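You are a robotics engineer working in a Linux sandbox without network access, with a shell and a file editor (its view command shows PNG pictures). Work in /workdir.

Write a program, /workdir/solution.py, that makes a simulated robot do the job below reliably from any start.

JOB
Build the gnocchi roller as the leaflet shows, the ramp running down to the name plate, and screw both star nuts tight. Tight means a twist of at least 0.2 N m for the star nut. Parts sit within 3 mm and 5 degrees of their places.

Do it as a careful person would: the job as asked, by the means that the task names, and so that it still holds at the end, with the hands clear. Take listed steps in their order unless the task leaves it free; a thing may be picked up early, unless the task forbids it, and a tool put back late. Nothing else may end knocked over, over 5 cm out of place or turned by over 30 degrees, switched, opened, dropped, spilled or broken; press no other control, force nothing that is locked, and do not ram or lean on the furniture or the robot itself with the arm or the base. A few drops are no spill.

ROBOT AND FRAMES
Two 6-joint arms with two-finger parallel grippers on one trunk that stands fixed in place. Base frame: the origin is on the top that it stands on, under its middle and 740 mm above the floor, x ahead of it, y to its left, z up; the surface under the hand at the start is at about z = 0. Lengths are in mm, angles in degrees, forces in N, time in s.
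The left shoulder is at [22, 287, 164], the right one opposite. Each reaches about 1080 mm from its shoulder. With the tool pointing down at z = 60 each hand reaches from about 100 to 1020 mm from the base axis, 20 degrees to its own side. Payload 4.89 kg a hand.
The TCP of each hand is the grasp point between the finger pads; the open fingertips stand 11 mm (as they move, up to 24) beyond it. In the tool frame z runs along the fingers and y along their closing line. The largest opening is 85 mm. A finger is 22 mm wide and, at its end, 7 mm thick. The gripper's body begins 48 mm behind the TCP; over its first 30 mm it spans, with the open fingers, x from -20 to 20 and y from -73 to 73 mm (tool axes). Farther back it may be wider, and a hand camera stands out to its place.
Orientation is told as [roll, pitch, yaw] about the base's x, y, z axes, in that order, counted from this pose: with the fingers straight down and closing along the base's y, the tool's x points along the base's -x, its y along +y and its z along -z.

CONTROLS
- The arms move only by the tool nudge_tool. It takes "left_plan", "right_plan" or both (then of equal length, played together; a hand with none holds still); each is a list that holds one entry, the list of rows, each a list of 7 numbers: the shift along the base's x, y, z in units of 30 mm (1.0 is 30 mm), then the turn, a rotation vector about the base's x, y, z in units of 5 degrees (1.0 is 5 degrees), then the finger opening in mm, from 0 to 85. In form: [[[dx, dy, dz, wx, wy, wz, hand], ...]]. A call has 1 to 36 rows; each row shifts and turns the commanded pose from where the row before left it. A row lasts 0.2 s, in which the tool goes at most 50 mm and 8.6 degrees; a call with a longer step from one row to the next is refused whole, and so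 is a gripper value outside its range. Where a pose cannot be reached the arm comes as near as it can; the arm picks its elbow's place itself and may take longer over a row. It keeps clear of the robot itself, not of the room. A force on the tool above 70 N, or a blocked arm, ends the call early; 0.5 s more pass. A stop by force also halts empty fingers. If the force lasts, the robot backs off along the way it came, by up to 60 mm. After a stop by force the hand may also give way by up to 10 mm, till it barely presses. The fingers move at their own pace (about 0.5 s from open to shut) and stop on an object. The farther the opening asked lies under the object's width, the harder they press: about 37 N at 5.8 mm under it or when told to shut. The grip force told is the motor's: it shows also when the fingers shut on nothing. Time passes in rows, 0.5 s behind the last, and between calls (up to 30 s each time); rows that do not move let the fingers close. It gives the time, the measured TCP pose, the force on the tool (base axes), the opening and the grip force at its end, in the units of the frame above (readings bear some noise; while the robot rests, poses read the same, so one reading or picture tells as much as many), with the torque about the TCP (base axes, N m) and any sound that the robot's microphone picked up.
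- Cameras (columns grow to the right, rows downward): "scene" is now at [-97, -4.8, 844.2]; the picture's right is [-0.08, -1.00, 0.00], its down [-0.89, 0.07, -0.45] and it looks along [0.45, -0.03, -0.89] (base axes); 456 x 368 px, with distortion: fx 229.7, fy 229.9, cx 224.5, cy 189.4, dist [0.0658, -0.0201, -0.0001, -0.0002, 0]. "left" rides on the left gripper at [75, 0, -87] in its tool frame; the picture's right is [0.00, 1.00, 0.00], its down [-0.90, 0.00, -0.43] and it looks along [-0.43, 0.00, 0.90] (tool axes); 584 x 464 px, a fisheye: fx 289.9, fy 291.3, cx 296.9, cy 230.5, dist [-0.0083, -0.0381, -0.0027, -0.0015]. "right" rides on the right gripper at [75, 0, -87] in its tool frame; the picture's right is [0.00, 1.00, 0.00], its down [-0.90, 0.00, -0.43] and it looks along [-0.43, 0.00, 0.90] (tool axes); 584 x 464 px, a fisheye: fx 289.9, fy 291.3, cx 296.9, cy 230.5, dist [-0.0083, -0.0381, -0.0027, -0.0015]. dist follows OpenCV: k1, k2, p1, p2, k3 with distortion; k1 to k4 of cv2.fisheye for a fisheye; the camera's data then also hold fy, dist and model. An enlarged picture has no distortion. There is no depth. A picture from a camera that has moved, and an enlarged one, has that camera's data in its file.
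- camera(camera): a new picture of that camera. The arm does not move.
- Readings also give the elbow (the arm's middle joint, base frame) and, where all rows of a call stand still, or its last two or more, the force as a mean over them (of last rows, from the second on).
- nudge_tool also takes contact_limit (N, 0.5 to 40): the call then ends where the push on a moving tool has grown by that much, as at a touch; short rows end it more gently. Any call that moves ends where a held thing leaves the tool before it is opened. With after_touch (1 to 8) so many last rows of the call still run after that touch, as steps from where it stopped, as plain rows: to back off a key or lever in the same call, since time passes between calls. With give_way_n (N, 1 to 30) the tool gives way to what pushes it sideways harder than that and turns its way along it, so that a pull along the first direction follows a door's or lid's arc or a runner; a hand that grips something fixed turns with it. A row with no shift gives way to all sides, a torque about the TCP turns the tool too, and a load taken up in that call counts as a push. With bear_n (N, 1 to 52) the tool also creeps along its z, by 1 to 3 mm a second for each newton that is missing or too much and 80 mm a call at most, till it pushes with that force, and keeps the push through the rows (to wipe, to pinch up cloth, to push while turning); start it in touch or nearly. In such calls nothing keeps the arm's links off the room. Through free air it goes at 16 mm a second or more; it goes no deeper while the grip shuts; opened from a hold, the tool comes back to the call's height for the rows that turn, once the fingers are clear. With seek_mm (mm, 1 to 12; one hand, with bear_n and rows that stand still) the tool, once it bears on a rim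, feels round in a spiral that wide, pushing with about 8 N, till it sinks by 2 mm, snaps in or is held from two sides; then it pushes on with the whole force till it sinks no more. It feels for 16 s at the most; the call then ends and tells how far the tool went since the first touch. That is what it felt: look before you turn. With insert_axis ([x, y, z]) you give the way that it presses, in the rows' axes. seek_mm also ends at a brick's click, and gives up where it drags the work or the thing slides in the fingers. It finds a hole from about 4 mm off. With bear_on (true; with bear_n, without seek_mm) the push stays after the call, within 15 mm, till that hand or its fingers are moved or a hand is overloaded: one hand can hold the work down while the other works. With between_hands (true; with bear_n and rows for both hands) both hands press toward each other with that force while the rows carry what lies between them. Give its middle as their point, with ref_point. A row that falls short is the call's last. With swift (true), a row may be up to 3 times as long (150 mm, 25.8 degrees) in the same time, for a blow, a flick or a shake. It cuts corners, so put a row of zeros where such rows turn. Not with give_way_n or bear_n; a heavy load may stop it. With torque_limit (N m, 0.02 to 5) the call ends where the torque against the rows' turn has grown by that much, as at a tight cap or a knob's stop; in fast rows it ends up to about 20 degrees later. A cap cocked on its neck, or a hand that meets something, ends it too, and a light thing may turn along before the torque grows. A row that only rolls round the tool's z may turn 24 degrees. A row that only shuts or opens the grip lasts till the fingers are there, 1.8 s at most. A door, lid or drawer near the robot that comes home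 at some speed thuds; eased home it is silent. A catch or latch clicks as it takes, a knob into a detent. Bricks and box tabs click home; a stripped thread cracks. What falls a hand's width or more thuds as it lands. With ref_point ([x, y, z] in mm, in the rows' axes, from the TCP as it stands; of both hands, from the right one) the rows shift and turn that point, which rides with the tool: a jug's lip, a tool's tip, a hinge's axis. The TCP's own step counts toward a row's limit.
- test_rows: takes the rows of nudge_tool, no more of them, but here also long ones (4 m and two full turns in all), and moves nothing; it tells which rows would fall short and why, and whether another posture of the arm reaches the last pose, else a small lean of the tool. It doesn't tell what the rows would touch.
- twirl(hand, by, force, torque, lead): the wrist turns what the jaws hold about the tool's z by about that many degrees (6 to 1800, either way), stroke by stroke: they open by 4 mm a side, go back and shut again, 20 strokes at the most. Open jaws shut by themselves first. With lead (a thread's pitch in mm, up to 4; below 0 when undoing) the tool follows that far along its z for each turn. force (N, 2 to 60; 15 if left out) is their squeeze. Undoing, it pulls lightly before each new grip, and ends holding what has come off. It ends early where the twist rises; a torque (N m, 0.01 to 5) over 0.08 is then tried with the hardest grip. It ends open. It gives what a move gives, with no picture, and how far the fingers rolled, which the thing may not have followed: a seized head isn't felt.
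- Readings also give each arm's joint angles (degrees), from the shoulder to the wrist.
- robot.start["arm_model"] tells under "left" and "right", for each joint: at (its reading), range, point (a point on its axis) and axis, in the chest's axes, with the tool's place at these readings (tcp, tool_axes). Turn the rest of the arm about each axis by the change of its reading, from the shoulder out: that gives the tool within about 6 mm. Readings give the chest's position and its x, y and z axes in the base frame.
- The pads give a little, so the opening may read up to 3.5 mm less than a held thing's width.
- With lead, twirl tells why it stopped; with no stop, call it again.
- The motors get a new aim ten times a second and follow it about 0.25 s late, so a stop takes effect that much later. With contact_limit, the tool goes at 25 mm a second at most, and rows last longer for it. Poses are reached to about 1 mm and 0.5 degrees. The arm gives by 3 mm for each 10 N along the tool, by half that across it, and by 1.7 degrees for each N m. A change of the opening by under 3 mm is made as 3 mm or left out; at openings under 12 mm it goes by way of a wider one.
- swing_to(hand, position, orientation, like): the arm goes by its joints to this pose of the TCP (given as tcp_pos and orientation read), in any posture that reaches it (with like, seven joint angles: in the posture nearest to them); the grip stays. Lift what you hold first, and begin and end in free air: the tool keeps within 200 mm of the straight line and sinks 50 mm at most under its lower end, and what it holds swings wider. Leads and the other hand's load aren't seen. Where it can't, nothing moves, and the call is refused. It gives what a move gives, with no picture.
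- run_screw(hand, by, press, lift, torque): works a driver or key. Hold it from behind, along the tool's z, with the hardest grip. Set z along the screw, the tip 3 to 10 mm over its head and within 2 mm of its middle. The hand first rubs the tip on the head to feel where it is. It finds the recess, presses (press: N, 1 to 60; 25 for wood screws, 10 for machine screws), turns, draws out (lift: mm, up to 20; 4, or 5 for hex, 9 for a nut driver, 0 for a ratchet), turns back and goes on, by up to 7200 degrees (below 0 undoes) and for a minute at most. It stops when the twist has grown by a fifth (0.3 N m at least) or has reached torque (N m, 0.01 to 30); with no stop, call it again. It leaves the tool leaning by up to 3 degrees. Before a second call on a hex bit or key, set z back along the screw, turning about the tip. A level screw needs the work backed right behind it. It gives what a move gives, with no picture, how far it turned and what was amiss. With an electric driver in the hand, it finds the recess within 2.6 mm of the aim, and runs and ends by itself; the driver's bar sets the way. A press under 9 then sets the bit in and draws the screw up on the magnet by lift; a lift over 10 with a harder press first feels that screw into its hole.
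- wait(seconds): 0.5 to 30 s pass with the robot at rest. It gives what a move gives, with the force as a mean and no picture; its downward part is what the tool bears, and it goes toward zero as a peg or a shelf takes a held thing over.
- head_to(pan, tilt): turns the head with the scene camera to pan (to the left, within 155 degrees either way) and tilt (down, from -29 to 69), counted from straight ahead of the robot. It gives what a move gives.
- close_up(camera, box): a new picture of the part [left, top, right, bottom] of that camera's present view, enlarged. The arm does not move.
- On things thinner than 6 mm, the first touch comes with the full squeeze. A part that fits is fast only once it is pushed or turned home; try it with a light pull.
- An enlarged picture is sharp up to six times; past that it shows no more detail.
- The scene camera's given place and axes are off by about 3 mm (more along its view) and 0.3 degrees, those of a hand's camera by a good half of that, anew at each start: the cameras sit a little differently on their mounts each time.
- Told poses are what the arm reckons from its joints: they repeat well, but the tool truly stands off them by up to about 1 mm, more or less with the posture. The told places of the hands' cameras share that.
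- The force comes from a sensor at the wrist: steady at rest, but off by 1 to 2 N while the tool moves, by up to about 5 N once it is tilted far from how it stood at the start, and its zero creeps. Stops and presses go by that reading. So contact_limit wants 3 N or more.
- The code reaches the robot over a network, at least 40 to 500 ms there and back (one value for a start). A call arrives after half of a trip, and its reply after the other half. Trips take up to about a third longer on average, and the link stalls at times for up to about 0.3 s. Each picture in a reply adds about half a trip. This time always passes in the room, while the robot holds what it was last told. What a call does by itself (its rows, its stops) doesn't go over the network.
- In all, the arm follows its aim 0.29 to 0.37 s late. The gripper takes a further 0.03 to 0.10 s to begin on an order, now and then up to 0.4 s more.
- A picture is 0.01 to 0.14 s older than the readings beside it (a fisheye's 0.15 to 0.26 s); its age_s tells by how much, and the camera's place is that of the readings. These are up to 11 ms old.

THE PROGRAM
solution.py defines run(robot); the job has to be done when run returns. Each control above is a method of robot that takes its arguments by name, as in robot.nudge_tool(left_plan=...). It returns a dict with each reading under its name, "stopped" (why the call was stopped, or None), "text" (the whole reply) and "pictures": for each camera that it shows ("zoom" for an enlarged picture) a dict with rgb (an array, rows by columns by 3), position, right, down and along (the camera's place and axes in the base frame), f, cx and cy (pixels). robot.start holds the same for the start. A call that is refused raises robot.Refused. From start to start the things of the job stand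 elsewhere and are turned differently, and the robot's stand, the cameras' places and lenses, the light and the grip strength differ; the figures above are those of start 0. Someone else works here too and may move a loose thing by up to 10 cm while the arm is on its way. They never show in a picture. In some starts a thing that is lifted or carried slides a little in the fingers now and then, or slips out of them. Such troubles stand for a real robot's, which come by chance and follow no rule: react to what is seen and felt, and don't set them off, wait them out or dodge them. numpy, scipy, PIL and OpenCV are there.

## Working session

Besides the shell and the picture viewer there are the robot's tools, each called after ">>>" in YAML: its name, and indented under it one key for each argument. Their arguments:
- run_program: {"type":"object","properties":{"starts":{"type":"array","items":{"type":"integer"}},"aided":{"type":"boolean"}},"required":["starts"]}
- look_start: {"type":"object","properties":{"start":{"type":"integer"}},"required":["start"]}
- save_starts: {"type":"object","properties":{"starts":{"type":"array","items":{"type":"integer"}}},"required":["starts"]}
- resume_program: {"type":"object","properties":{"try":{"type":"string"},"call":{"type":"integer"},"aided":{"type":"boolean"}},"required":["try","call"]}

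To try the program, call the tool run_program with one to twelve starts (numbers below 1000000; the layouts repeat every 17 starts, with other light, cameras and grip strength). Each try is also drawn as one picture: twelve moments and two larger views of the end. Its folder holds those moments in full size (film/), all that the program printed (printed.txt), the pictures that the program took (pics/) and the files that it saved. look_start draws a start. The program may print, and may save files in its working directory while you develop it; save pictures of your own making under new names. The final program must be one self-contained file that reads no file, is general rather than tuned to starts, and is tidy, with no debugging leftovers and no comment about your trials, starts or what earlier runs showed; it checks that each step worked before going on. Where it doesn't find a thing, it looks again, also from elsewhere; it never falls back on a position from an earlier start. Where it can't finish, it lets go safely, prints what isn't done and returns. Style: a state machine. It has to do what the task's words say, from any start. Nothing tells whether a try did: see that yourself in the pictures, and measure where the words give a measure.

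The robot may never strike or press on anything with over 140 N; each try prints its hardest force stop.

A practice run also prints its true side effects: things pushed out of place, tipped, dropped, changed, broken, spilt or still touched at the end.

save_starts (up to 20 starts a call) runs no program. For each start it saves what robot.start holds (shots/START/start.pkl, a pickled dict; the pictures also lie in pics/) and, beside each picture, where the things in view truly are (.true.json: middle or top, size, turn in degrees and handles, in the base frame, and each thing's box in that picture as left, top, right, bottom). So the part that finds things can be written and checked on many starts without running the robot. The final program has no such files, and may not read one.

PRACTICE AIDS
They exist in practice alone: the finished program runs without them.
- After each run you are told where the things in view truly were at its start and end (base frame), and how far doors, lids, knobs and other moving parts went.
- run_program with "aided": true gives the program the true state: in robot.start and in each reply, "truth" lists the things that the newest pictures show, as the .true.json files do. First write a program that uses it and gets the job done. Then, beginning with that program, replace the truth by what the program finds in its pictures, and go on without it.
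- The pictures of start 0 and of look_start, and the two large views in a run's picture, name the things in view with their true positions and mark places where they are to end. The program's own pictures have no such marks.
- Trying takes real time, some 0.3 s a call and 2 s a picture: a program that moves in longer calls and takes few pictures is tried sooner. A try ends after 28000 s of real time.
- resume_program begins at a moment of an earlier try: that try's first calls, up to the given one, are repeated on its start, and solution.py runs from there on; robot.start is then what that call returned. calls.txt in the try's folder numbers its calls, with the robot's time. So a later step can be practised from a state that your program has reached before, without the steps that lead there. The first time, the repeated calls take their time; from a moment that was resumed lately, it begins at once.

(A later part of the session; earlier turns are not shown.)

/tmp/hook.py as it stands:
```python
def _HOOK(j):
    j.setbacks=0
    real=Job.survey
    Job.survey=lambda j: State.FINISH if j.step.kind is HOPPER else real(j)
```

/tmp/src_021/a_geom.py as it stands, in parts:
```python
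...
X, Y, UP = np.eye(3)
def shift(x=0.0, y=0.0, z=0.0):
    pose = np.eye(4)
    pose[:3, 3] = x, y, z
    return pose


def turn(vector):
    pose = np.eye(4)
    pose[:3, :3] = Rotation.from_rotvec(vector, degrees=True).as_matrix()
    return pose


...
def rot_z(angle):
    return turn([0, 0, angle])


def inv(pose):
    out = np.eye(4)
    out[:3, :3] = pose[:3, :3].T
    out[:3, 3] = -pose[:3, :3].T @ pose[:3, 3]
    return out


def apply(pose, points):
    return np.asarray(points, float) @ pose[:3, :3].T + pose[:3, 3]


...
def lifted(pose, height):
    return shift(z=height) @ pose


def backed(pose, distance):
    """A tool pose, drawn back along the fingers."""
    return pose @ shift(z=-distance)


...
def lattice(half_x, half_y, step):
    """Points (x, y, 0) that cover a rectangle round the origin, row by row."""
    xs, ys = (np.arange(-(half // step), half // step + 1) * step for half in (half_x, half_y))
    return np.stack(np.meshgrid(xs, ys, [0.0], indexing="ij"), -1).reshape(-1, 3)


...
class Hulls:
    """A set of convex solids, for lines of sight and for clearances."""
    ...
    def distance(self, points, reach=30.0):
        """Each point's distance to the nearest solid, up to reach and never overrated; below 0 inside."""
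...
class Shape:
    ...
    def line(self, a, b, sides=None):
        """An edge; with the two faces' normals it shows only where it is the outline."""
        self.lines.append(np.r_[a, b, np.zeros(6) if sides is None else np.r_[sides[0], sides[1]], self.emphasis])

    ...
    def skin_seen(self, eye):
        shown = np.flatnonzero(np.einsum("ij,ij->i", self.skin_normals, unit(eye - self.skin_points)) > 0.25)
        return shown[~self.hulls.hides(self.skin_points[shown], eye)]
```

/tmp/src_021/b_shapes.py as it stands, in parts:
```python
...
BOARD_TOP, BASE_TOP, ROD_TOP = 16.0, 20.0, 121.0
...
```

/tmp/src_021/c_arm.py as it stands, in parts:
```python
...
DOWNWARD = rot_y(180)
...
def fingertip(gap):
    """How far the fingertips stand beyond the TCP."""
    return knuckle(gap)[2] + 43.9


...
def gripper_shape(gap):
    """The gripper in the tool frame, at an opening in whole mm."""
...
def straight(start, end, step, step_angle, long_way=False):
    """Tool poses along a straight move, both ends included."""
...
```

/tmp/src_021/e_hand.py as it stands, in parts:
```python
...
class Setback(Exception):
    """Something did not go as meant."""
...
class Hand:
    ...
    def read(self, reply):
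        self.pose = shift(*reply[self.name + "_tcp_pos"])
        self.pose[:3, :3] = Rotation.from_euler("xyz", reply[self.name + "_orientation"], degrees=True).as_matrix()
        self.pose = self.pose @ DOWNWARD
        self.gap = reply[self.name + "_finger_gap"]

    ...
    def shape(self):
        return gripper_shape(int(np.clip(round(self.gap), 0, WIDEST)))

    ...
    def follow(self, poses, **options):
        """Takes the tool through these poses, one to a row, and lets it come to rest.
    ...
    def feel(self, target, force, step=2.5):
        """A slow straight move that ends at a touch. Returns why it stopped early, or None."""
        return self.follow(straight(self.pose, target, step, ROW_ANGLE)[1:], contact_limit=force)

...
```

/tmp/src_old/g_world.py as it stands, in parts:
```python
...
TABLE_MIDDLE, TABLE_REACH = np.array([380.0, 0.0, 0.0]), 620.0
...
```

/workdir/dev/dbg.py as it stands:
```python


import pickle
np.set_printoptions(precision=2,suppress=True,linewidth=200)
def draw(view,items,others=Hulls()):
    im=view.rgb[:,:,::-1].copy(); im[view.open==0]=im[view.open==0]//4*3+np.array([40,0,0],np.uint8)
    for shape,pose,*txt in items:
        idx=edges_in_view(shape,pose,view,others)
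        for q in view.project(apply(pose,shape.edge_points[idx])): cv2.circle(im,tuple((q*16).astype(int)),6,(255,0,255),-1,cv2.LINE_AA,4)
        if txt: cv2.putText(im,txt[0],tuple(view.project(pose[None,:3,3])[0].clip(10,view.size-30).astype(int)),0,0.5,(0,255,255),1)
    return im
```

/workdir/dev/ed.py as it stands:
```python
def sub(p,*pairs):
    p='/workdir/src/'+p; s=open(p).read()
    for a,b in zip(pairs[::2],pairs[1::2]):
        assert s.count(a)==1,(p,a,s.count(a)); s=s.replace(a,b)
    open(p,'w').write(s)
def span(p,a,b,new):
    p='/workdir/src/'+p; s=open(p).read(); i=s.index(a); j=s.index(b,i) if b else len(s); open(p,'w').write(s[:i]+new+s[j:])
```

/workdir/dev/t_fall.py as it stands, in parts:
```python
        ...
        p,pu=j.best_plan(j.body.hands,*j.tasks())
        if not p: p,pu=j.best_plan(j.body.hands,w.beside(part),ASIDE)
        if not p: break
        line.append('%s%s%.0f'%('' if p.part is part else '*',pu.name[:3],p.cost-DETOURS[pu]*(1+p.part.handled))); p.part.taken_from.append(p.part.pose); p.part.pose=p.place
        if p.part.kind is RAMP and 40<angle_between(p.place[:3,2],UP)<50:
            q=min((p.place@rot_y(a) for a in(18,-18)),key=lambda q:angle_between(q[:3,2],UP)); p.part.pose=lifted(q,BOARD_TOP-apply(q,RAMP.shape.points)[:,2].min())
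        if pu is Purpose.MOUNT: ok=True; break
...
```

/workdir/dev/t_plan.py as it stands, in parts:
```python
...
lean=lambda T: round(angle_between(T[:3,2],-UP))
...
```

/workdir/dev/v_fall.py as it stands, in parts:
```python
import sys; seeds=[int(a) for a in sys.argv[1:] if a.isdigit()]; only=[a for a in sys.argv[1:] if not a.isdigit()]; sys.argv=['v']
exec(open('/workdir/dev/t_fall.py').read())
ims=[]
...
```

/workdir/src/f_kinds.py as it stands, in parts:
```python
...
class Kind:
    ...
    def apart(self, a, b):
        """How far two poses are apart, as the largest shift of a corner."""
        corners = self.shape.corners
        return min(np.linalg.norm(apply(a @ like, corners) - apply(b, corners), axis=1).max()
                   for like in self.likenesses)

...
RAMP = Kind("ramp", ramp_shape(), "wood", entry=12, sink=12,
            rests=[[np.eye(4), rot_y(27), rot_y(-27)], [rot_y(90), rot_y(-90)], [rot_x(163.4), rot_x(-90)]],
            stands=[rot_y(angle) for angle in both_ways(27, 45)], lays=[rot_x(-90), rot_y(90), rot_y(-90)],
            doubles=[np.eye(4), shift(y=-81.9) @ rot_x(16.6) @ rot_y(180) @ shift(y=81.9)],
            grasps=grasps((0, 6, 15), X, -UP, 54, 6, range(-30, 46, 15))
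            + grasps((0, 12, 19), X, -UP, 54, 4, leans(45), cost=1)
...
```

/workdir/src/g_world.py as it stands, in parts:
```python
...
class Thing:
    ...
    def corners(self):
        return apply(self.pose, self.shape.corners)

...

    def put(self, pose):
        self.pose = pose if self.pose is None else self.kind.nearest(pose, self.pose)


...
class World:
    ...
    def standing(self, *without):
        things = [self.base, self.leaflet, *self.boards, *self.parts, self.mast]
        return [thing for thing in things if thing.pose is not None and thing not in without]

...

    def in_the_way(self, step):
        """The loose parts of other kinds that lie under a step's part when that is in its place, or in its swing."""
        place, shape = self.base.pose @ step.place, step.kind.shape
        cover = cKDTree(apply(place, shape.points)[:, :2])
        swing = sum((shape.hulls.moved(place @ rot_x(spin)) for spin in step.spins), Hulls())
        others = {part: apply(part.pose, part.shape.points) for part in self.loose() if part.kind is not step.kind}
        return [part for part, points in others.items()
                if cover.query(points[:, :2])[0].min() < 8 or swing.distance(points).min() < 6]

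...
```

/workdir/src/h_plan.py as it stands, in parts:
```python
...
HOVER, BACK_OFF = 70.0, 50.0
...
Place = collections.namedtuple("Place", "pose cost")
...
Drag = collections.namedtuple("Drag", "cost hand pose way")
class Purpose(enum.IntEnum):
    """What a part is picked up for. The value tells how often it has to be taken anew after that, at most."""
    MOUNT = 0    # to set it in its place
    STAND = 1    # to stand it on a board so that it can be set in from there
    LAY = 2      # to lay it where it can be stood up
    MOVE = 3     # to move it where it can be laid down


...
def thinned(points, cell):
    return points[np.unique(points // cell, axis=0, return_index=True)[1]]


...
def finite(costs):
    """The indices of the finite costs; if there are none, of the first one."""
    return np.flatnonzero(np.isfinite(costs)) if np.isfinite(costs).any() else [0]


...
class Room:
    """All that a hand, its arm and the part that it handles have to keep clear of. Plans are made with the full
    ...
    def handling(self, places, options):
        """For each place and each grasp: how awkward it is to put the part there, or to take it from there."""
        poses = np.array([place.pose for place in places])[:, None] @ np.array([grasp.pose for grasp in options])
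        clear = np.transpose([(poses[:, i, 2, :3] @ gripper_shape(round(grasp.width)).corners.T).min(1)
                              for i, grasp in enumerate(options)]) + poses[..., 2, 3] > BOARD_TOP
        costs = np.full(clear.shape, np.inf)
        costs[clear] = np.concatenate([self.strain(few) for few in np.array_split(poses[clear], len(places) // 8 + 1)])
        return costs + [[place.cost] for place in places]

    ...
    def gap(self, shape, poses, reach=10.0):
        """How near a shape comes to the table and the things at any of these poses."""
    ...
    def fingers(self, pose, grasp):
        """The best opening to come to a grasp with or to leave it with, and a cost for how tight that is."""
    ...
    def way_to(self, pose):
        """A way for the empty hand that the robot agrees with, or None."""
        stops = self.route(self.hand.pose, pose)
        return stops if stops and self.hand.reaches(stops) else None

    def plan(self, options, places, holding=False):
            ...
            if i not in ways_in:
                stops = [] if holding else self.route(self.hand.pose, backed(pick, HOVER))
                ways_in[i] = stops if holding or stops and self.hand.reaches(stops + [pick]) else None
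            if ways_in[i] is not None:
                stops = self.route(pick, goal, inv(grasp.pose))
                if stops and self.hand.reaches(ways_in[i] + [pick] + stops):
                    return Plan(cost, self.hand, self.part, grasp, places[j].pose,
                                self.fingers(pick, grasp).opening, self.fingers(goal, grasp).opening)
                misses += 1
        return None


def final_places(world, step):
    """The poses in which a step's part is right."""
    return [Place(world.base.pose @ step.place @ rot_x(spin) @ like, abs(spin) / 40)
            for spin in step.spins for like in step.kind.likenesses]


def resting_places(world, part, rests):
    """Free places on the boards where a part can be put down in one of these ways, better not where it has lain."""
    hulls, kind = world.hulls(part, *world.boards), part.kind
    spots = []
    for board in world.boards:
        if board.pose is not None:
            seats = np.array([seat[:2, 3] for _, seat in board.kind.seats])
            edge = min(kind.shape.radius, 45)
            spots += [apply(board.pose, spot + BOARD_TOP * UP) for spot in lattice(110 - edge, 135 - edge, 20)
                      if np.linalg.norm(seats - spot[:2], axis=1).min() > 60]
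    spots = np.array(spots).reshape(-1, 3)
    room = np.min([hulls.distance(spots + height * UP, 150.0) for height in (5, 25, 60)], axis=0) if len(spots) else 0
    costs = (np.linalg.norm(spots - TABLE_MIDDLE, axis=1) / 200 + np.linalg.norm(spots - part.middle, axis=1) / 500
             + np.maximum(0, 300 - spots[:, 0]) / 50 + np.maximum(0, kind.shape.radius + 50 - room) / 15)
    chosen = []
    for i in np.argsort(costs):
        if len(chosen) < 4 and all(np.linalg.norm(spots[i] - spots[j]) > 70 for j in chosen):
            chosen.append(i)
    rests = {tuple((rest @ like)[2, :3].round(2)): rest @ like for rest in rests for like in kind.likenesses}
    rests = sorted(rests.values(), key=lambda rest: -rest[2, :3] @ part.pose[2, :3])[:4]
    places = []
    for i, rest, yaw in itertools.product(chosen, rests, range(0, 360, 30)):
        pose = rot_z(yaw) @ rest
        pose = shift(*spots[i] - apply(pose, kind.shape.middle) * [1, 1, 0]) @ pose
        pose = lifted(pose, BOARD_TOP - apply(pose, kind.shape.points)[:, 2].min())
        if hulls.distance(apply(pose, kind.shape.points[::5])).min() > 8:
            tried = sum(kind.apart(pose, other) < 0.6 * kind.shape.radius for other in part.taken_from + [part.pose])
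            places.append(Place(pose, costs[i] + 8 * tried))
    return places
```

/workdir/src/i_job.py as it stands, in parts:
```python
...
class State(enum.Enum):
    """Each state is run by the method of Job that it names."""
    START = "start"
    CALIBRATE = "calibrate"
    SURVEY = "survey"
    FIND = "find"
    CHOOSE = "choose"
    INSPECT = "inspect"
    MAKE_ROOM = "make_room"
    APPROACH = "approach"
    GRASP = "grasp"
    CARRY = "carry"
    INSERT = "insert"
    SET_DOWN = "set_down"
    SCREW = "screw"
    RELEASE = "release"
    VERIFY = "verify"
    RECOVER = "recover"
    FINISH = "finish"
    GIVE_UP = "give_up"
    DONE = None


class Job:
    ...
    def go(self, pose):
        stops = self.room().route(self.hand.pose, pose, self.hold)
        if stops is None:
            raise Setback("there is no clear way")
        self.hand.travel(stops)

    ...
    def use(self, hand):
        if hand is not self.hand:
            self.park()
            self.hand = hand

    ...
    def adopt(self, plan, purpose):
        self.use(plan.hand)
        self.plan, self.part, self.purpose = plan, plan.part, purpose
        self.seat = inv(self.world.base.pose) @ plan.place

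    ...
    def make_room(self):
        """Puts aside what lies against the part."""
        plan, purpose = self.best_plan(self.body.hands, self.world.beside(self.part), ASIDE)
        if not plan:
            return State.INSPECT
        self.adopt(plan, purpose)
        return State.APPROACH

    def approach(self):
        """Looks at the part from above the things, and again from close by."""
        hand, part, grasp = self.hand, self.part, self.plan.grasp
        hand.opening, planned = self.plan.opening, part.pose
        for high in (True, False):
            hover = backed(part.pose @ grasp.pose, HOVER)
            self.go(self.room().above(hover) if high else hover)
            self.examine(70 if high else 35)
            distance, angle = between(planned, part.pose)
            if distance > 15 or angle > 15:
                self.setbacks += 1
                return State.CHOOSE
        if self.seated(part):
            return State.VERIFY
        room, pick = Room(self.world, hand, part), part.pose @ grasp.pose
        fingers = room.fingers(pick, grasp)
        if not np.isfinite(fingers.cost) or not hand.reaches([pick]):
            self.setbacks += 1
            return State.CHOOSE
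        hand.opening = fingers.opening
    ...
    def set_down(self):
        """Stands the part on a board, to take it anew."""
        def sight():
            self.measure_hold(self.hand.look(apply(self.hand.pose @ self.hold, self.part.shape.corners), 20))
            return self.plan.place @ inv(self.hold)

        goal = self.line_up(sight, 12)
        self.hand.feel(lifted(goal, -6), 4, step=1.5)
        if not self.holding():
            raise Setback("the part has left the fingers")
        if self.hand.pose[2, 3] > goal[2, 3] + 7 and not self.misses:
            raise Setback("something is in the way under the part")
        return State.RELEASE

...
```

```bash
cd /workdir && cat > /tmp/e6.py <<'EOF'
exec(open('/workdir/dev/ed.py').read())
sub('g_world.py','''    def in_the_way(self, step):''','''    def inland(self, points):
        """How far points lie at least from the table's edge, to go by the things that stand on it."""
        feet = np.concatenate([thing.corners[:, :2] for thing in self.standing(*self.parts)])
        sides = ConvexHull(feet).equations
        return -(points[..., :2] @ sides[:, :2].T + sides[:, 2]).max(-1)

    def in_the_way(self, step):''','''    def put(self, pose):''','''    def has_lain(self, pose):
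        """How often it has lain much like this, the present time included."""
        return sum(self.kind.apart(pose, other) < 0.6 * self.shape.radius for other in [*self.taken_from, self.pose])

    def put(self, pose):''')
sub('h_plan.py','''        clear = np.transpose([(poses[:, i, 2, :3] @ gripper_shape(round(grasp.width)).corners.T).min(1)
                              for i, grasp in enumerate(options)]) + poses[..., 2, 3] > BOARD_TOP
''','''        floors = [[min(BOARD_TOP, apply(place.pose, self.part.shape.corners)[:, 2].min())] for place in places]
        clear = np.transpose([(poses[:, i, 2, :3] @ gripper_shape(round(grasp.width)).corners.T).min(1)
                              for i, grasp in enumerate(options)]) + poses[..., 2, 3] > floors
''','''                misses += 1
        return None
''','''                misses += 1
        return None

    def ease(self, pose):
        """About the least cost of taking the part from a pose."""
        options = self.part.kind.grasps
        picks = pose @ np.array([grasp.pose for grasp in options])
        costs = self.strain(picks)
        return min(costs[i] + self.fingers(picks[i], options[i]).cost for i in np.argsort(costs)[:12])

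    def drag(self, places):
        """The cheapest way to slide the part to one of these places with the shut fingers on its top, or None."""
        part, middle = self.part, self.part.middle
        skin = apply(part.pose, part.shape.skin_points[part.shape.skin_seen(apply(inv(part.pose), middle + 900 * UP))])
        spots = sorted(thinned(skin, 12), key=lambda spot: np.hypot(*(spot - middle)[:2]) - 2 * spot[2])[:3]
        tilts = [np.eye(4)] + [turn(lean * rot_z(way)[:3, 0]) for lean in (15, 30, 45) for way in range(0, 360, 30)]
        poses = np.array([backed(shift(*spot) @ tilt @ rot_z(roll) @ DOWNWARD, fingertip(0) + 5)
                          for spot in spots for tilt in tilts for roll in range(0, 360, 45)])
        strain = self.strain(poses)
        for place in sorted(places, key=lambda place: place.cost):
            way = (place.pose - part.pose)[:3, 3]
            costs = strain + self.strain(shift(*way) @ poses) + place.cost
            for i in sorted(finite(costs), key=costs.item)[:40] * bool(np.isfinite(costs).any()):
                sweep = straight(poses[i], shift(*way) @ poses[i], 10, 10)
                if self.gap(gripper_shape(0), sweep) > 3 and self.way_to(backed(poses[i], 20)):
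                    return Drag(costs[i], self.hand, poses[i], way)
        return None
''')
span('h_plan.py','def resting_places(world, part, rests):','    chosen = []\n','''def sliding_places(world, part, rooms):
    """The places that a part can be slid to; they cost the less, the more easily it can be taken from there."""
    hulls, upright = world.hulls(part), world.hulls(part, *world.boards)
    points, places = apply(part.pose, part.shape.points[::3]), []
    least = min(hulls.distance(points).min(), 0) - 1.5
    for bearing in range(0, 360, 20):
        for length in range(10, 151, 10):
            way = length * rot_z(bearing)[:3, 0]
            if hulls.distance(points + way).min() < least or world.inland(part.middle + way) < min(
                    20, world.inland(part.middle)):
                break
            if length in (30, 60, 100, 150):
                pose = shift(*way) @ part.pose
                cost = min(30, *[room.ease(pose) for room in rooms]) - upright.distance(points + way, 60.0).min() / 15
                places.append(Place(pose, cost + length / 100 + 4 * part.has_lain(pose)))
    return places


def resting_places(world, part, rests):
    """Free places on the boards or the table where a part can be put down in one of these ways."""
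    hulls, kind = world.hulls(part, *world.boards), part.kind
    boards = [board for board in world.boards if board.pose is not None]
    board_hulls, edge = sum((board.hulls for board in boards), Hulls()), min(kind.shape.radius, 45)
    spots = TABLE_MIDDLE + lattice(300, 500, 25)
    spots = list(spots[(world.inland(spots) > edge) & (board_hulls.distance(spots, 99.0) > kind.shape.radius + 10)])
    for board in boards:
        seats = np.array([seat[:2, 3] for _, seat in board.kind.seats])
        spots += [apply(board.pose, spot + BOARD_TOP * UP) for spot in lattice(110 - edge, 135 - edge, 20)
                  if np.linalg.norm(seats - spot[:2], axis=1).min() > 60]
    spots = np.array(spots).reshape(-1, 3)
    room = np.min([hulls.distance(spots + height * UP, 150.0) for height in (5, 25, 60)], axis=0) if len(spots) else 0
    costs = (np.linalg.norm(spots - TABLE_MIDDLE, axis=1) / 200 + np.linalg.norm(spots - part.middle, axis=1) / 500
             + np.maximum(0, 300 - spots[:, 0]) / 50 + np.maximum(0, kind.shape.radius + 50 - room) / 15
             + (spots[:, 2] < 1))
''')
sub('h_plan.py','len(chosen) < 4 and','len(chosen) < 6 and','lifted(pose, BOARD_TOP - apply','lifted(pose, spots[i, 2] - apply','''            tried = sum(kind.apart(pose, other) < 0.6 * kind.shape.radius for other in part.taken_from + [part.pose])
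            places.append(Place(pose, costs[i] + 8 * tried))
''','''            places.append(Place(pose, costs[i] + 8 * part.has_lain(pose)))
''')
sub('i_job.py','''    MAKE_ROOM = "make_room"
''','''    MAKE_ROOM = "make_room"
    DRAG = "drag"
''','''        if not plan:
            return State.INSPECT
        self.adopt(plan, purpose)
        return State.APPROACH
''','''        if not plan:
            return State.DRAG
        self.adopt(plan, purpose)
        return State.APPROACH

    def drag(self):
        """Slides the part, under the shut fingers, to where there is more room to take it."""
        part = self.part
        rooms = [Room(self.world, hand, part, share=1.0) for hand in self.body.hands]
        places = sliding_places(self.world, part, rooms)
        drag = min(filter(None, [room.drag(places) for room in rooms]), key=lambda drag: drag.cost, default=None)
        if not drag:
            return State.INSPECT
        self.use(drag.hand)
        hand, hand.opening = self.hand, 0.0
        self.go(backed(drag.pose, 20))
        if not hand.feel(backed(drag.pose, -15), 4, step=1.5):
            raise Setback("the fingers did not meet the part")
        hand.follow(straight(hand.pose, shift(*drag.way) @ hand.pose, 4, 5)[1:], bear_n=8, contact_limit=25)
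        hand.feel(backed(hand.pose, BACK_OFF), 12, step=5)
        part.taken_from.append(part.pose)
        part.pose = shift(*drag.way) @ part.pose
        return State.SURVEY
''','"""Stands the part on a board, to take it anew."""','"""Puts the part down, to take it anew."""')
sub('h_plan.py','# to stand it on a board so that it can be set in from there','# to stand it so that it can be set in from there')
s=open('/workdir/dev/t_fall.py').read()
s=s.replace("        if not p: break\n","""        if not p:
            rooms=[Room(w,h,part,1.0) for h in j.body.hands]; pl=sliding_places(w,part,rooms); dr=min(filter(None,[r.drag(pl) for r in rooms]),key=lambda d:d.cost,default=None)
            if not dr: line.append('nodrag%d'%len(pl)); break
            line.append('DRAG%.0f/%.0fmm/%.0fdeg'%(dr.cost,np.linalg.norm(dr.way),lean(dr.pose))); part.taken_from.append(part.pose); part.pose=shift(*dr.way)@part.pose; continue
""").replace("lifted(q,BOARD_TOP-apply","lifted(q,apply(p.place,RAMP.shape.points)[:,2].min()-apply")
open('/workdir/dev/t_fall.py','w').write(s)
EOF
python3 /tmp/e6.py; export OMP_NUM_THREADS=1 OPENBLAS_NUM_THREADS=1; (python3 dev/t_fall.py 43,45,150,71,157,113,149,0,180,29,173 0 > /tmp/w0.txt 2>&1 & python3 dev/t_fall.py 9,21,28,146 0 > /tmp/w1.txt 2>&1; wait); cat /tmp/w0.txt /tmp/w1.txt
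```

```text
ok   43 _start2 hopper rest 1 on 16 [ 170. -100.   44.] tilt108 yaw-39 LAY25 STA13 MOU1 3s
ok   45 _start8 hopper rest 2 on 16 [ 409. -276.   50.] tilt180 yaw63 LAY18 LAY19 STA11 MOU0 5s
ok   150 _start2 ramp rest 4 on 0 [ 349. -105.   27.] tilt90 yaw11 STA14 MOU1 2s
FAIL 71 _start9 side f rest 1 on 16 [ 513. -112.   24.] tilt90 yaw-98 LAY26 LAY34 LAY42 LAY50 LAY58 LAY66 LAY74 14s
ok   157 _start0 side f rest 3 on 16 [ 524. -191.  101.] tilt180 yaw10 LAY14 STA11 MOU3 4s
ok   113 start13 ramp rest 5 on 0 [ 464. -101.   23.] tilt163 yaw145 MOV25 LAY18 LAY11 MOU7 11s
ok   149 start13 ramp rest 5 on 0 [507. -72.  23.] tilt163 yaw133 DRAG-1/60mm/0deg LAY19 MOU6 10s
ok   0 _start7 hopper rest 1 on 0 [ 426. -104.   28.] tilt108 yaw1 *LAY7 DRAG0/100mm/0deg LAY20 STA12 MOU0 32s
ok   180 start11 hopper rest 1 on 0 [ 626. -168.   28.] tilt108 yaw-71 *STA6 DRAG1/100mm/0deg DRAG1/60mm/0deg LAY19 STA11 MOU1 16s
ok   29 _start9 ramp rest 4 on 0 [410. -56.  27.] tilt90 yaw116 STA24 STA19 MOU4 4s
ok   173 _start7 ramp rest 5 on 0 [424. -98.  23.] tilt163 yaw-100 LAY29 MOU10 7s
ok   9 start16 star n rest 4 on 16 [498. 251.  58.] tilt180 yaw-50 MOV14 MOV12 LAY14 STA5 MOU0 107s
ok   21 start13 star n rest 1 on 0 [451. -72.   7.] tilt79 yaw152 DRAG-2/60mm/0deg STA5 MOU0 62s
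ok   28 _start4 star n rest 1 on 0 [453. 174.   7.] tilt79 yaw-45 DRAG2/30mm/15deg LAY9 STA6 MOU0 60s
ok   146 _start8 star n rest 2 on 0 [350. 180.   8.] tilt79 yaw47 DRAG-2/150mm/0deg STA6 MOU0 55s
```

```bash
cd /workdir && wc -l src/*.py && ls dev && cat dev/mk.sh dev/res.sh && ls
```

```text
   306 src/a_geom.py
   124 src/b_shapes.py
   130 src/c_arm.py
   330 src/d_view.py
   140 src/e_hand.py
   187 src/f_kinds.py
   338 src/g_world.py
   324 src/h_plan.py
   585 src/i_job.py
  2464 total
add_truth.py
col.pkl
common.py
dbg.py
dimfit.py
ed.py
ex1.py
ex2.py
ex3.py
fallsum.py
layouts.pkl
lg.sh
lib0.py
log.py
meas.py
mech.py
mk.sh
mont.py
pmodels.py
replay.py
res.sh
snap.py
stress.py
t10.py
t11.py
t7.py
t8.py
t9.py
t_arm.py
t_col.py
t_fall.py
t_find.py
t_mast.py
t_mem.py
t_plan.py
t_reach.py
t_review.py
t_stock.py
truths.pkl
v_fall.py
#!/bin/bash
# mk.sh [extra files...] : solution.py = src/* + extras
cd /workdir && cat src/*.py "$@" > solution.py && python3 -m py_compile solution.py && wc -l solution.py
#!/bin/bash
# res.sh run call [hook.py] : debug build that resumes from a snapshot
cd /workdir; python3 -c "
import base64,zlib
print('_RESUME=%r'%base64.b64encode(zlib.compress(open('runs/$1/snap%04d.pkl'%$2,'rb').read())).decode())" > /tmp/resume_blob.py
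dev/mk.sh dev/dbg.py dev/log.py /tmp/resume_blob.py $3
__pycache__
dev
pics
runs
shots
solution.py
src
start0
view
```

```bash
cd /workdir && cat src/i_job.py
```

```text
# ---------------------------------------------------------------- the job

SQUEEZE = 10.0
PITCH, TIGHT = 1.25, 0.3
PATIENCE = 15


class State(enum.Enum):
    """Each state is run by the method of Job that it names."""
    START = "start"
    CALIBRATE = "calibrate"
    SURVEY = "survey"
    FIND = "find"
    CHOOSE = "choose"
    INSPECT = "inspect"
    MAKE_ROOM = "make_room"
    DRAG = "drag"
    APPROACH = "approach"
    GRASP = "grasp"
    CARRY = "carry"
    INSERT = "insert"
    SET_DOWN = "set_down"
    SCREW = "screw"
    RELEASE = "release"
    VERIFY = "verify"
    RECOVER = "recover"
    FINISH = "finish"
    GIVE_UP = "give_up"
    DONE = None


class Job:
    def __init__(self, robot):
        self.robot, self.body, self.world = robot, Body(robot), World()
        self.steps = list(STEPS)
        self.calibrated = False
        self.hand = None       # the hand that is at work; the other one is parked
        self.part = None       # the part that it deals with
        self.plan, self.purpose = None, Purpose.MOUNT
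        self.seat = None       # the plan's place, as seen from the base
        self.hold = None       # the part's pose in the tool frame, while it is held
        self.gripped = None    # that pose as the grasp, or the last slide, left it
        self.tight = False
        self.setbacks = self.misses = 0

    def run(self):
        state = State.START
        while state is not State.DONE:
            state = state if self.setbacks < PATIENCE else State.GIVE_UP
            try:
                state = getattr(self, state.value)()
            except (Setback, self.robot.Refused) as reason:
                print(f"Setback in {state.name}: {reason}")
                state, self.setbacks = State.RECOVER, self.setbacks + 1

    @property
    def step(self):
        return self.steps[0]

    # ---- getting about

    def room(self):
        return Room(self.world, self.hand, None if self.hold is None else self.part)

    def go(self, pose):
        stops = self.room().route(self.hand.pose, pose, self.hold)
        if stops is None:
            raise Setback("there is no clear way")
        self.hand.travel(stops)

    def go_to_see(self, point, distance, turned=0.0):
        """Takes the hand's camera over a point, the hand turned by at least so much. Tells whether it could."""
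        room = self.room()
        for pose in room.viewpoints(point, distance):
            stops = between(pose, self.hand.pose)[1] >= turned and room.way_to(pose)
            if stops:
                self.hand.travel(stops)
                return True
        return False

    def park(self):
        if self.hand:
            self.hand.travel(self.room().way_back(PARKS[self.hand.name]))
            self.hand.trail, self.hand = [], None

    def let_go(self, opening):
        """Opens the fingers and draws them back. Returns why they stopped early, or None."""
        hand, self.hold = self.hand, None
        hand.grip(opening)
        back = backed(hand.pose, BACK_OFF)
        return hand.feel(back, 12, step=5) if self.room().arm_gaps(back[None])[0][0] > 0 else None

    def use(self, hand):
        if hand is not self.hand:
            self.park()
            self.hand = hand

    def hands_for(self, point):
        """Both hands, the one that sees a point more easily first."""
        def strain(hand):
            room = Room(self.world, hand)
            return room.strain(np.array(room.viewpoints(point, 250) + [np.eye(4)])).min()
        return sorted(self.body.hands, key=lambda hand: strain(hand) + np.linalg.norm(hand.arm.root - point) / 300)

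    def send_to_see(self, point, distance):
        for hand in self.hands_for(point):
            self.use(hand)
            if self.go_to_see(point, distance):
                return True
        return False

    # ---- looking

    def look_round(self, thing, seen):
        """This sighting or, if it leaves doubt, a better one from a wider picture."""
        if seen.match < SURE:
            found = self.world.find(thing, self.hand.look(thing.corners, 200, tiles=2), ranks=3)
            return found if found.merit > max(SURE, seen.merit + 0.05) else seen
        return seen

    def expect(self, thing, view, least=FOUND):
        seen = self.look_round(thing, self.world.locate(thing, view))
        if seen.merit < least:
            if thing in self.world.parts:
                self.world.forget(thing)
            raise Setback(f"the {thing.kind.name} is not where it was")
        thing.put(seen.pose)

    def examine(self, margin):
        """Measures the part and what stands round it with the hand's camera."""
        world, part = self.world, self.part
        view = self.hand.look(part.corners, margin)
        for thing in world.standing(part, world.leaflet, world.mast):
            if thing.hulls.distance(part.corners, 80.0).min() < 60:
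                seen = world.track(thing, view)
                if thing in world.parts and seen.seen > 0.6:
                    seen = world.locate(thing, view)
                if seen.edges > 0.55 and seen.seen > (0.1 if thing in world.boards else 0.4):
                    thing.put(seen.pose)
        self.expect(part, view)

    def holding(self):
        return self.hold is not None and self.hand.gap > self.plan.grasp.width - 0.6 * SQUEEZE

    def measure_hold(self, view):
        """Finds where the part sits in the fingers; it may have slid along them or turned between them."""
        tool, shape, alone = self.hand.pose, self.part.shape, Hulls()
        if not self.holding():
            raise Setback("the part has left the fingers")
        seen, again = (fit(shape, tool @ hold, view, alone, [2, 1, 2, 1, 2, 1], tool)
                       for hold in (self.gripped, self.hold))
        seen = again if again.merit > seen.merit + 0.03 else seen
        if seen.merit < 0.75:
            pivot = apply(self.gripped, self.plan.grasp.point)
            shifts = lattice(17.5, 17.5, 2.5)[:, [0, 2, 1]] @ tool[:3, :3].T
            candidates = []
            for angle in range(-48, 49, 4):
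                pose = tool @ shift(*pivot) @ rot_y(angle) @ shift(*-pivot) @ self.gripped
                merits = rate_shifts(shape, pose, shifts, view, alone, 2.5)
                candidates.append((merits.max(), shift(*shifts[merits.argmax()]) @ pose))
            slid = max((fit(shape, pose, view, alone, [4, 1, 4, 1, 4, 1], tool, FINE)
                        for _, pose in sorted(candidates, key=lambda candidate: -candidate[0])[:6]), key=merit)
            if slid.merit > max(FOUND, seen.merit + 0.03 + 0.005 * min(sum(between(slid.pose, seen.pose)), 20)):
                seen, self.gripped = slid, inv(tool) @ slid.pose
        if seen.merit > 0.35:
            self.hold = inv(tool) @ seen.pose
        self.part.pose = tool @ self.hold

    def sight_seat(self):
        """Measures the held part and the base in one picture. Returns the tool pose that seats the part."""
        world, base = self.world, self.world.base
        view = self.hand.look(np.r_[base.corners, apply(self.hand.pose @ self.hold, self.part.shape.corners)])
        self.measure_hold(view)
        seen = self.look_round(base, world.track(base, view))
        if seen.match < FOUND:
            raise Setback("the base is not where it was")
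        base.put(seen.pose)
        place = base.pose @ self.seat
        if self.step.kind is PUSHER:
            expected = base.pose @ next(step.place for step in STEPS if step.kind is HOPPER)
            hopper = fit(HOPPER.shape, expected, view, self.part.hulls, [1, 1, 0.3, 0.2, 0.2, 1.5], reaches=FINE)
            place = hopper.pose @ inv(expected) @ place
        return place @ inv(self.hold)

    def sight_seated(self):
        """Measures the base, and the part as it sits at its place. Tells whether the picture showed it."""
        world, part = self.world, self.part
        view = self.hand.look(np.r_[world.base.corners, part.corners])
        seen = world.track(world.base, view)
        if seen.match > 0.6:
            world.base.put(seen.pose)
        place = world.base.pose @ self.step.place
        if part.kind is NUT:
            poses = [lifted(place, height) @ rot_z(spin) for height in np.arange(0, 12, 1.5) for spin in leans(30, 12)]
            seen = world.pick_out(part, view, poses, [0.7, 0.7, 2, 1, 1, 15])
        else:
            spin_slack = 1.5 if part.kind.axis is None else 8
            poses = [part.pose] + [place @ rot_x(spin) for spin in self.step.spins]
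            seen = world.pick_out(part, view, poses, [1.5, 1.5, 2, spin_slack, spin_slack, 1.5])
        if seen.merit > 0.58:
            part.put(seen.pose)
        return seen.merit > 0.58

    def offset(self, part):
        return part.kind.offset(part.pose, self.world.base.pose @ self.step.place)

    def on_rod(self, part):
        sideways, upward, angle = self.offset(part)
        return part.kind is NUT and sideways < 3 and upward < 10 and angle < 8

    def seated(self, part):
        if part.kind is NUT:
            return self.tight and self.on_rod(part)
        sideways, upward, angle = self.offset(part)
        return sideways < 3 and abs(upward) < 2.2 and angle < 3.5

    # ---- planning

    def candidates(self):
        """The loose parts that would do for the step; a nut that is on its rod already has no rival."""
        parts = [part for part in self.world.loose() if part.kind is self.step.kind]
        return [part for part in parts if self.on_rod(part)] or parts

    def lost(self):
        return self.world.leaflet.pose is None or self.world.base.pose is None or (
            self.calibrated and not self.candidates())

    def places(self, part, purpose):
        """Where a part may go for a purpose. A resting place costs the more, the harder it is to go on from there."""
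        if purpose is Purpose.MOUNT:
            step = next(step for step in self.steps if step.kind is part.kind)
            return [Place(part.pose, 0.0)] if self.on_rod(part) else final_places(self.world, step)
        places = resting_places(self.world, part, part.kind.ways_down(purpose))
        costs = np.array([place.cost + DETOURS[purpose] for place in places])
        for after in list(Purpose)[:purpose] * bool(places):
            goals = self.places(part, after)
            for room in [Room(self.world, hand, part, share=1.0) for hand in self.body.hands if goals]:
                costs = np.minimum(costs, room.prospects(part.kind.grasps_for(after), places, goals))
        return [Place(place.pose, cost) for place, cost in zip(places, costs)]

    def tasks(self):
        """The parts that may be picked up next, and what for. What lies in the way is put aside first."""
        in_the_way = self.world.in_the_way(self.step) if self.setbacks < PATIENCE // 3 else []
        return (in_the_way, ASIDE) if in_the_way else (self.candidates(), list(Purpose))

    def best_plan(self, hands, parts, purposes):
        """The cheapest plan and its purpose. The more a part has been handled, the less a detour is worth."""
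        best = None, None
        for purpose, part in itertools.product(purposes, parts):
            detour = DETOURS[purpose] * (1 + part.handled)
            if not best[0] or best[0].cost > detour + EASIEST * purpose:
                places = [place._replace(cost=place.cost + detour) for place in self.places(part, purpose)]
                for room in (Room(self.world, hand, part, share=1.0) for hand in hands):
                    plan = places and room.plan(part.kind.grasps_for(purpose), places)
                    if plan and (not best[0] or plan.cost < best[0].cost):
                        best = plan, purpose
        return best

    def plan_onward(self, purposes):
        """Plans anew for the part as it is held now. Tells whether there is a plan."""
        self.part.pose = self.hand.pose @ self.hold
        grasp = self.plan.grasp._replace(pose=inv(self.hold))
        for purpose in purposes:
            places = self.places(self.part, purpose)
            plan = places and self.room().plan([grasp], places, holding=True)
            if plan:
                self.adopt(plan, purpose)
                return True
        return False

    def adopt(self, plan, purpose):
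        self.use(plan.hand)
        self.plan, self.part, self.purpose = plan, plan.part, purpose
        self.seat = inv(self.world.base.pose) @ plan.place

    # ---- the states

    def start(self):
        """Lifts both hands out of the head's view and finds the base and the leaflet."""
        for hand in self.body.hands:
            hand.travel([PARKS[hand.name]])
            hand.trail.clear()
        self.body.face_table()
        view = self.body.survey()
        self.body.camera.balance(view)
        self.world.leaflet.pose = self.world.base.pose = None
        self.world.find_landmarks(view)
        return State.FIND if self.lost() else State.CALIBRATE

    def calibrate(self):
        """Sights the base from two sides with each hand, then with the head, to learn how the cameras sit."""
        base, others = self.world.base, self.world.hulls(self.world.base)
        for hand in self.body.hands:
            self.use(hand)
            sightings = []
            for turned in (0, 115):
                if self.go_to_see(base.middle, 260, turned):
                    view = hand.look(base.corners, 25)
                    hand.camera.balance(view)
                    self.expect(base, view, SURE)
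                    sightings.append((view, base.pose))
            correction, base.pose = calibrate(sightings, base.shape, levelled(base.pose), others,
                                              (1.2, 1.2, 2, 0.12, 0.12, 0.12), (5, 5, 0.3, 0.1, 0.1, 3))
            if between(correction, np.eye(4))[0] > 8:
                raise Setback("the views of the base do not agree")
            hand.camera.correction = correction
        self.park()
        view = self.body.survey()
        seen = self.world.locate(base, view)
        if seen.merit < FOUND or between(seen.pose, base.pose)[0] > 20:
            raise Setback("the head does not see the base where the hands did")
        self.body.camera.correction, _ = calibrate([(view, seen.pose)], base.shape, base.pose, others,
                                                   (3, 3, 4, 0.3, 0.3, 0.3), (0.4, 0.4, 0.3, 0.1, 0.1, 0.1))
        view.correct(self.body.camera.correction)
        self.calibrated, self.world.leaflet.pose, self.setbacks = True, None, 0
        self.world.take_stock(view)
        self.world.remember(view)
        return State.FIND if self.lost() else State.CHOOSE

    def survey(self):
        """Checks from above that all things stand where they did."""
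        self.park()
        self.plan = None
        self.world.review(self.body.survey())
        return State.FIND if self.lost() else State.CHOOSE

    def find(self):
        """Looks over the table with the hands' cameras for what the head did not find."""
        for spot in TABLE_MIDDLE + sorted(lattice(200, 450, 200)[::2], key=np.linalg.norm):
            if self.send_to_see(spot, 430):
                view = self.hand.look(spot[None], 400, tiles=2)
                if self.calibrated:
                    self.world.take_stock(view, ranks=3)
                else:
                    self.world.find_landmarks(view)
                if not self.lost():
                    return State.CHOOSE if self.calibrated else State.CALIBRATE
        self.setbacks += PATIENCE // 3
        raise Setback("something that is needed is nowhere to be seen")

    def choose(self):
        """Picks a part, a hand and a grasp. A part that lies badly is first put down in a better way."""
        plan, purpose = self.best_plan([self.hand] if self.hand else self.body.hands, *self.tasks())
        if plan and (not self.hand or plan.cost < (self.plan.cost + 3 if self.plan else 5)):
            self.adopt(plan, purpose)
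            return State.APPROACH
        if self.hand:
            self.park()
            return State.CHOOSE
        return State.INSPECT

    def inspect(self):
        """Takes a closer look at a part that there seems to be no way to handle."""
        parts, self.setbacks = self.tasks()[0], self.setbacks + 2
        self.part, self.plan = parts[self.setbacks // 2 % len(parts)], None
        if self.setbacks >= PATIENCE or not self.send_to_see(self.part.middle, 270):
            raise Setback(f"there is no way to handle the {self.part.kind.name}")
        self.examine(60)
        self.park()
        return State.CHOOSE if self.best_plan(self.body.hands, *self.tasks())[0] else State.MAKE_ROOM

    def make_room(self):
        """Puts aside what lies against the part."""
        plan, purpose = self.best_plan(self.body.hands, self.world.beside(self.part), ASIDE)
        if not plan:
            return State.DRAG
        self.adopt(plan, purpose)
        return State.APPROACH

    def drag(self):
        """Slides the part, under the shut fingers, to where there is more room to take it."""
        part = self.part
        rooms = [Room(self.world, hand, part, share=1.0) for hand in self.body.hands]
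        places = sliding_places(self.world, part, rooms)
        drag = min(filter(None, [room.drag(places) for room in rooms]), key=lambda drag: drag.cost, default=None)
        if not drag:
            return State.INSPECT
        self.use(drag.hand)
        hand, hand.opening = self.hand, 0.0
        self.go(backed(drag.pose, 20))
        if not hand.feel(backed(drag.pose, -15), 4, step=1.5):
            raise Setback("the fingers did not meet the part")
        hand.follow(straight(hand.pose, shift(*drag.way) @ hand.pose, 4, 5)[1:], bear_n=8, contact_limit=25)
        hand.feel(backed(hand.pose, BACK_OFF), 12, step=5)
        part.taken_from.append(part.pose)
        part.pose = shift(*drag.way) @ part.pose
        return State.SURVEY

    def approach(self):
        """Looks at the part from above the things, and again from close by."""
        hand, part, grasp = self.hand, self.part, self.plan.grasp
        hand.opening, planned = self.plan.opening, part.pose
        for high in (True, False):
            hover = backed(part.pose @ grasp.pose, HOVER)
            self.go(self.room().above(hover) if high else hover)
            self.examine(70 if high else 35)
            distance, angle = between(planned, part.pose)
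            if distance > 15 or angle > 15:
                self.setbacks += 1
                return State.CHOOSE
        if self.seated(part):
            return State.VERIFY
        room, pick = Room(self.world, hand, part), part.pose @ grasp.pose
        fingers = room.fingers(pick, grasp)
        if not np.isfinite(fingers.cost) or not hand.reaches([pick]):
            self.setbacks += 1
            return State.CHOOSE
        hand.opening = fingers.opening
        return State.GRASP

    def grasp(self):
        hand, grasp = self.hand, self.plan.grasp
        pick = self.part.pose @ grasp.pose
        hand.move(backed(pick, HOVER - 10))
        hand.settle(backed(pick, 40), 0.5)
        stopped = hand.feel(pick, 8, step=4)
        if stopped or between(hand.pose, pick)[0] > 3:
            raise Setback(f"the fingers did not get round the part: {stopped}")
        hand.grip(grasp.width - SQUEEZE)
        if abs(hand.gap - grasp.width) > 4:
            raise Setback(f"the fingers shut to {hand.gap:.0f} mm instead of {grasp.width:.0f}")
        hold = inv(hand.pose) @ self.part.pose
        self.hold = self.gripped = shift(y=-apply(hold, grasp.point)[1]) @ hold
        self.part.taken_from.append(self.part.pose)
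        self.misses = 0
        return State.SCREW if self.on_rod(self.part) else State.CARRY

    def carry(self):
        """Lifts the part and takes it over its place."""
        hand = self.hand
        if hand.pose[2, 3] < self.room().above(hand.pose, self.hold)[2, 3] - 15:
            stopped = hand.feel(lifted(hand.pose, 22), 20, step=5)
            if stopped:
                raise Setback(stopped)
        self.go(self.room().above(self.plan.place @ inv(self.hold), self.hold))
        return State.INSERT if self.purpose is Purpose.MOUNT else State.SET_DOWN

    def line_up(self, sight, height):
        """Brings the part to this height over its place, by what sight() measures. Returns the tool's goal."""
        hand = self.hand
        for _ in range(6):
            goal = sight()
            hover = lifted(goal, height)
            distance, angle = between(hand.pose, hover)
            if distance < 2.5 and angle < 1.5:
                return goal
            over = lifted(hover, max(0, hand.pose[2, 3] - hover[2, 3]))
            distance, angle = between(hand.pose, over)
            if distance > 15 or angle > 10:
                self.go(self.room().above(goal, self.hold))
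                continue
            room = self.room()
            if not np.isfinite(room.fingers(goal, self.plan.grasp).cost + room.strain(goal[None])[0]):
                raise Setback("the hand would not fit at the place with the part held so")
            hand.settle(over, 0.7)
            stopped = hand.feel(hover, 10, step=5)
            if stopped:
                raise Setback(stopped)
        raise Setback("the part does not come to rest over its place")

    def insert(self):
        """Lowers the part into its place, by feel."""
        hand, kind = self.hand, self.part.kind
        goal = self.line_up(self.sight_seat, kind.entry + 10)
        hand.settle(lifted(goal, kind.entry + 3), 0.3)
        hand.feel(lifted(goal, -3), 8)
        short = hand.pose[2, 3] - goal[2, 3]
        if not self.holding():
            raise Setback("the part has left the fingers")
        if kind is NUT and 2 < short < 9:
            return State.SCREW
        if kind is not NUT and (short < 2.5 or short < kind.entry / 3 and self.misses):
            return State.RELEASE
        raise Setback(f"the part stopped {short:.1f} mm above its place")

    def set_down(self):
        """Puts the part down, to take it anew."""
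        def sight():
            self.measure_hold(self.hand.look(apply(self.hand.pose @ self.hold, self.part.shape.corners), 20))
            return self.plan.place @ inv(self.hold)

        goal = self.line_up(sight, 12)
        self.hand.feel(lifted(goal, -6), 4, step=1.5)
        if not self.holding():
            raise Setback("the part has left the fingers")
        if self.hand.pose[2, 3] > goal[2, 3] + 7 and not self.misses:
            raise Setback("something is in the way under the part")
        return State.RELEASE

    def screw(self):
        """Twirls the nut down its rod till the twist says that it is tight."""
        hand, nut = self.hand, self.part
        nut.pose, self.hold, self.tight = hand.pose @ self.hold, None, False
        for _ in range(8):
            reply = self.body.call("twirl", hand=hand.name, by=1080, force=15, torque=TIGHT, lead=PITCH)
            hand.opening = hand.gap
            if not self.sight_seated() or not self.on_rod(nut):
                raise Setback("the nut is not on its rod")
            if "torque asked" in (reply["stopped"] or "") and self.offset(nut)[1] < 2.2:
                self.tight = True
                return State.RELEASE
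            place = lifted(self.world.base.pose @ self.step.place, max(0, self.offset(nut)[1]))
            upright = aligning(hand.pose[:3, 2], -UP) @ shift(*-hand.pose[:3, 3]) @ hand.pose
            hand.settle(shift(*apply(place, self.plan.grasp.pose[2, 3] * UP)) @ upright, 0.7)
        raise Setback("the nut does not get tight")

    def release(self):
        hand = self.hand
        if self.hold is not None:
            self.part.pose = hand.pose @ self.hold
        fingers = Room(self.world, hand, self.part).fingers(hand.pose, self.plan.grasp)
        stopped = self.let_go(fingers.opening or self.plan.release)
        if stopped:
            raise Setback(stopped)
        return State.VERIFY

    def verify(self):
        """Checks that the part stands as it was put."""
        part, self.plan = self.part, None
        if self.purpose is not Purpose.MOUNT:
            self.examine(40)
            self.setbacks += 1
            return State.CHOOSE
        for attempt in range(3):
            if attempt and not self.go_to_see(part.middle, 230, turned=55):
                break
            if self.sight_seated() and self.seated(part):
                print(f"The {self.step.name} is in place.")
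                self.world.mount(part)
                self.steps.pop(0)
                self.setbacks, self.tight = 0, False
                for hand in self.body.hands:
                    hand.shunned.clear()
                return State.SURVEY if self.steps else State.FINISH
        self.examine(60)
        print(f"The {self.step.name} does not sit right.")
        self.setbacks += 1
        return State.CHOOSE

    def recover(self):
        """Goes on with the part if it is still held, and else draws the hand back for a new survey."""
        hand = self.hand
        if hand:
            hand.shunned.append(hand.pose)
        if self.holding():
            self.misses += 1
            hand.feel(self.room().above(hand.pose, self.hold), 25, step=5)
            if self.plan_onward(list(Purpose)[self.purpose is not Purpose.MOUNT or self.misses > 2:]):
                return State.CARRY
            raise Setback("there is no place for the part that is held")
        dropped = self.hold is not None
        if dropped:
            self.part.pose, self.hold = hand.pose @ self.hold, None
        if hand and hand.pose[2, 3] < self.room().above(hand.pose, headroom=10)[2, 3]:
            self.let_go(max(self.plan.opening if self.plan else 0, hand.gap + 5))
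        if dropped and self.purpose is Purpose.MOUNT and self.offset(self.part)[0] < 10:
            self.part.pose = self.world.base.pose @ self.seat
            return State.VERIFY
        return State.SURVEY if self.calibrated else State.START

    def finish(self):
        self.park()
        print("The gnocchi roller is built.")
        return State.DONE

    def give_up(self):
        """Puts down what is held, parks the hands and tells what is left."""
        print("Not done: " + ", ".join(step.name for step in self.steps))
        try:
            if self.holding():
                if self.plan_onward(ASIDE):
                    self.go(self.room().above(self.plan.place @ inv(self.hold), self.hold))
                self.hand.feel(lifted(self.hand.pose, -self.hand.pose[2, 3]), 5, step=4)
            if self.hand:
                self.let_go(self.hand.gap + 14)
            self.park()
        except (Setback, self.robot.Refused) as reason:
            print(f"The hand could not be parked: {reason}")
        return State.DONE


def run(robot):
    Job(robot).run()
```

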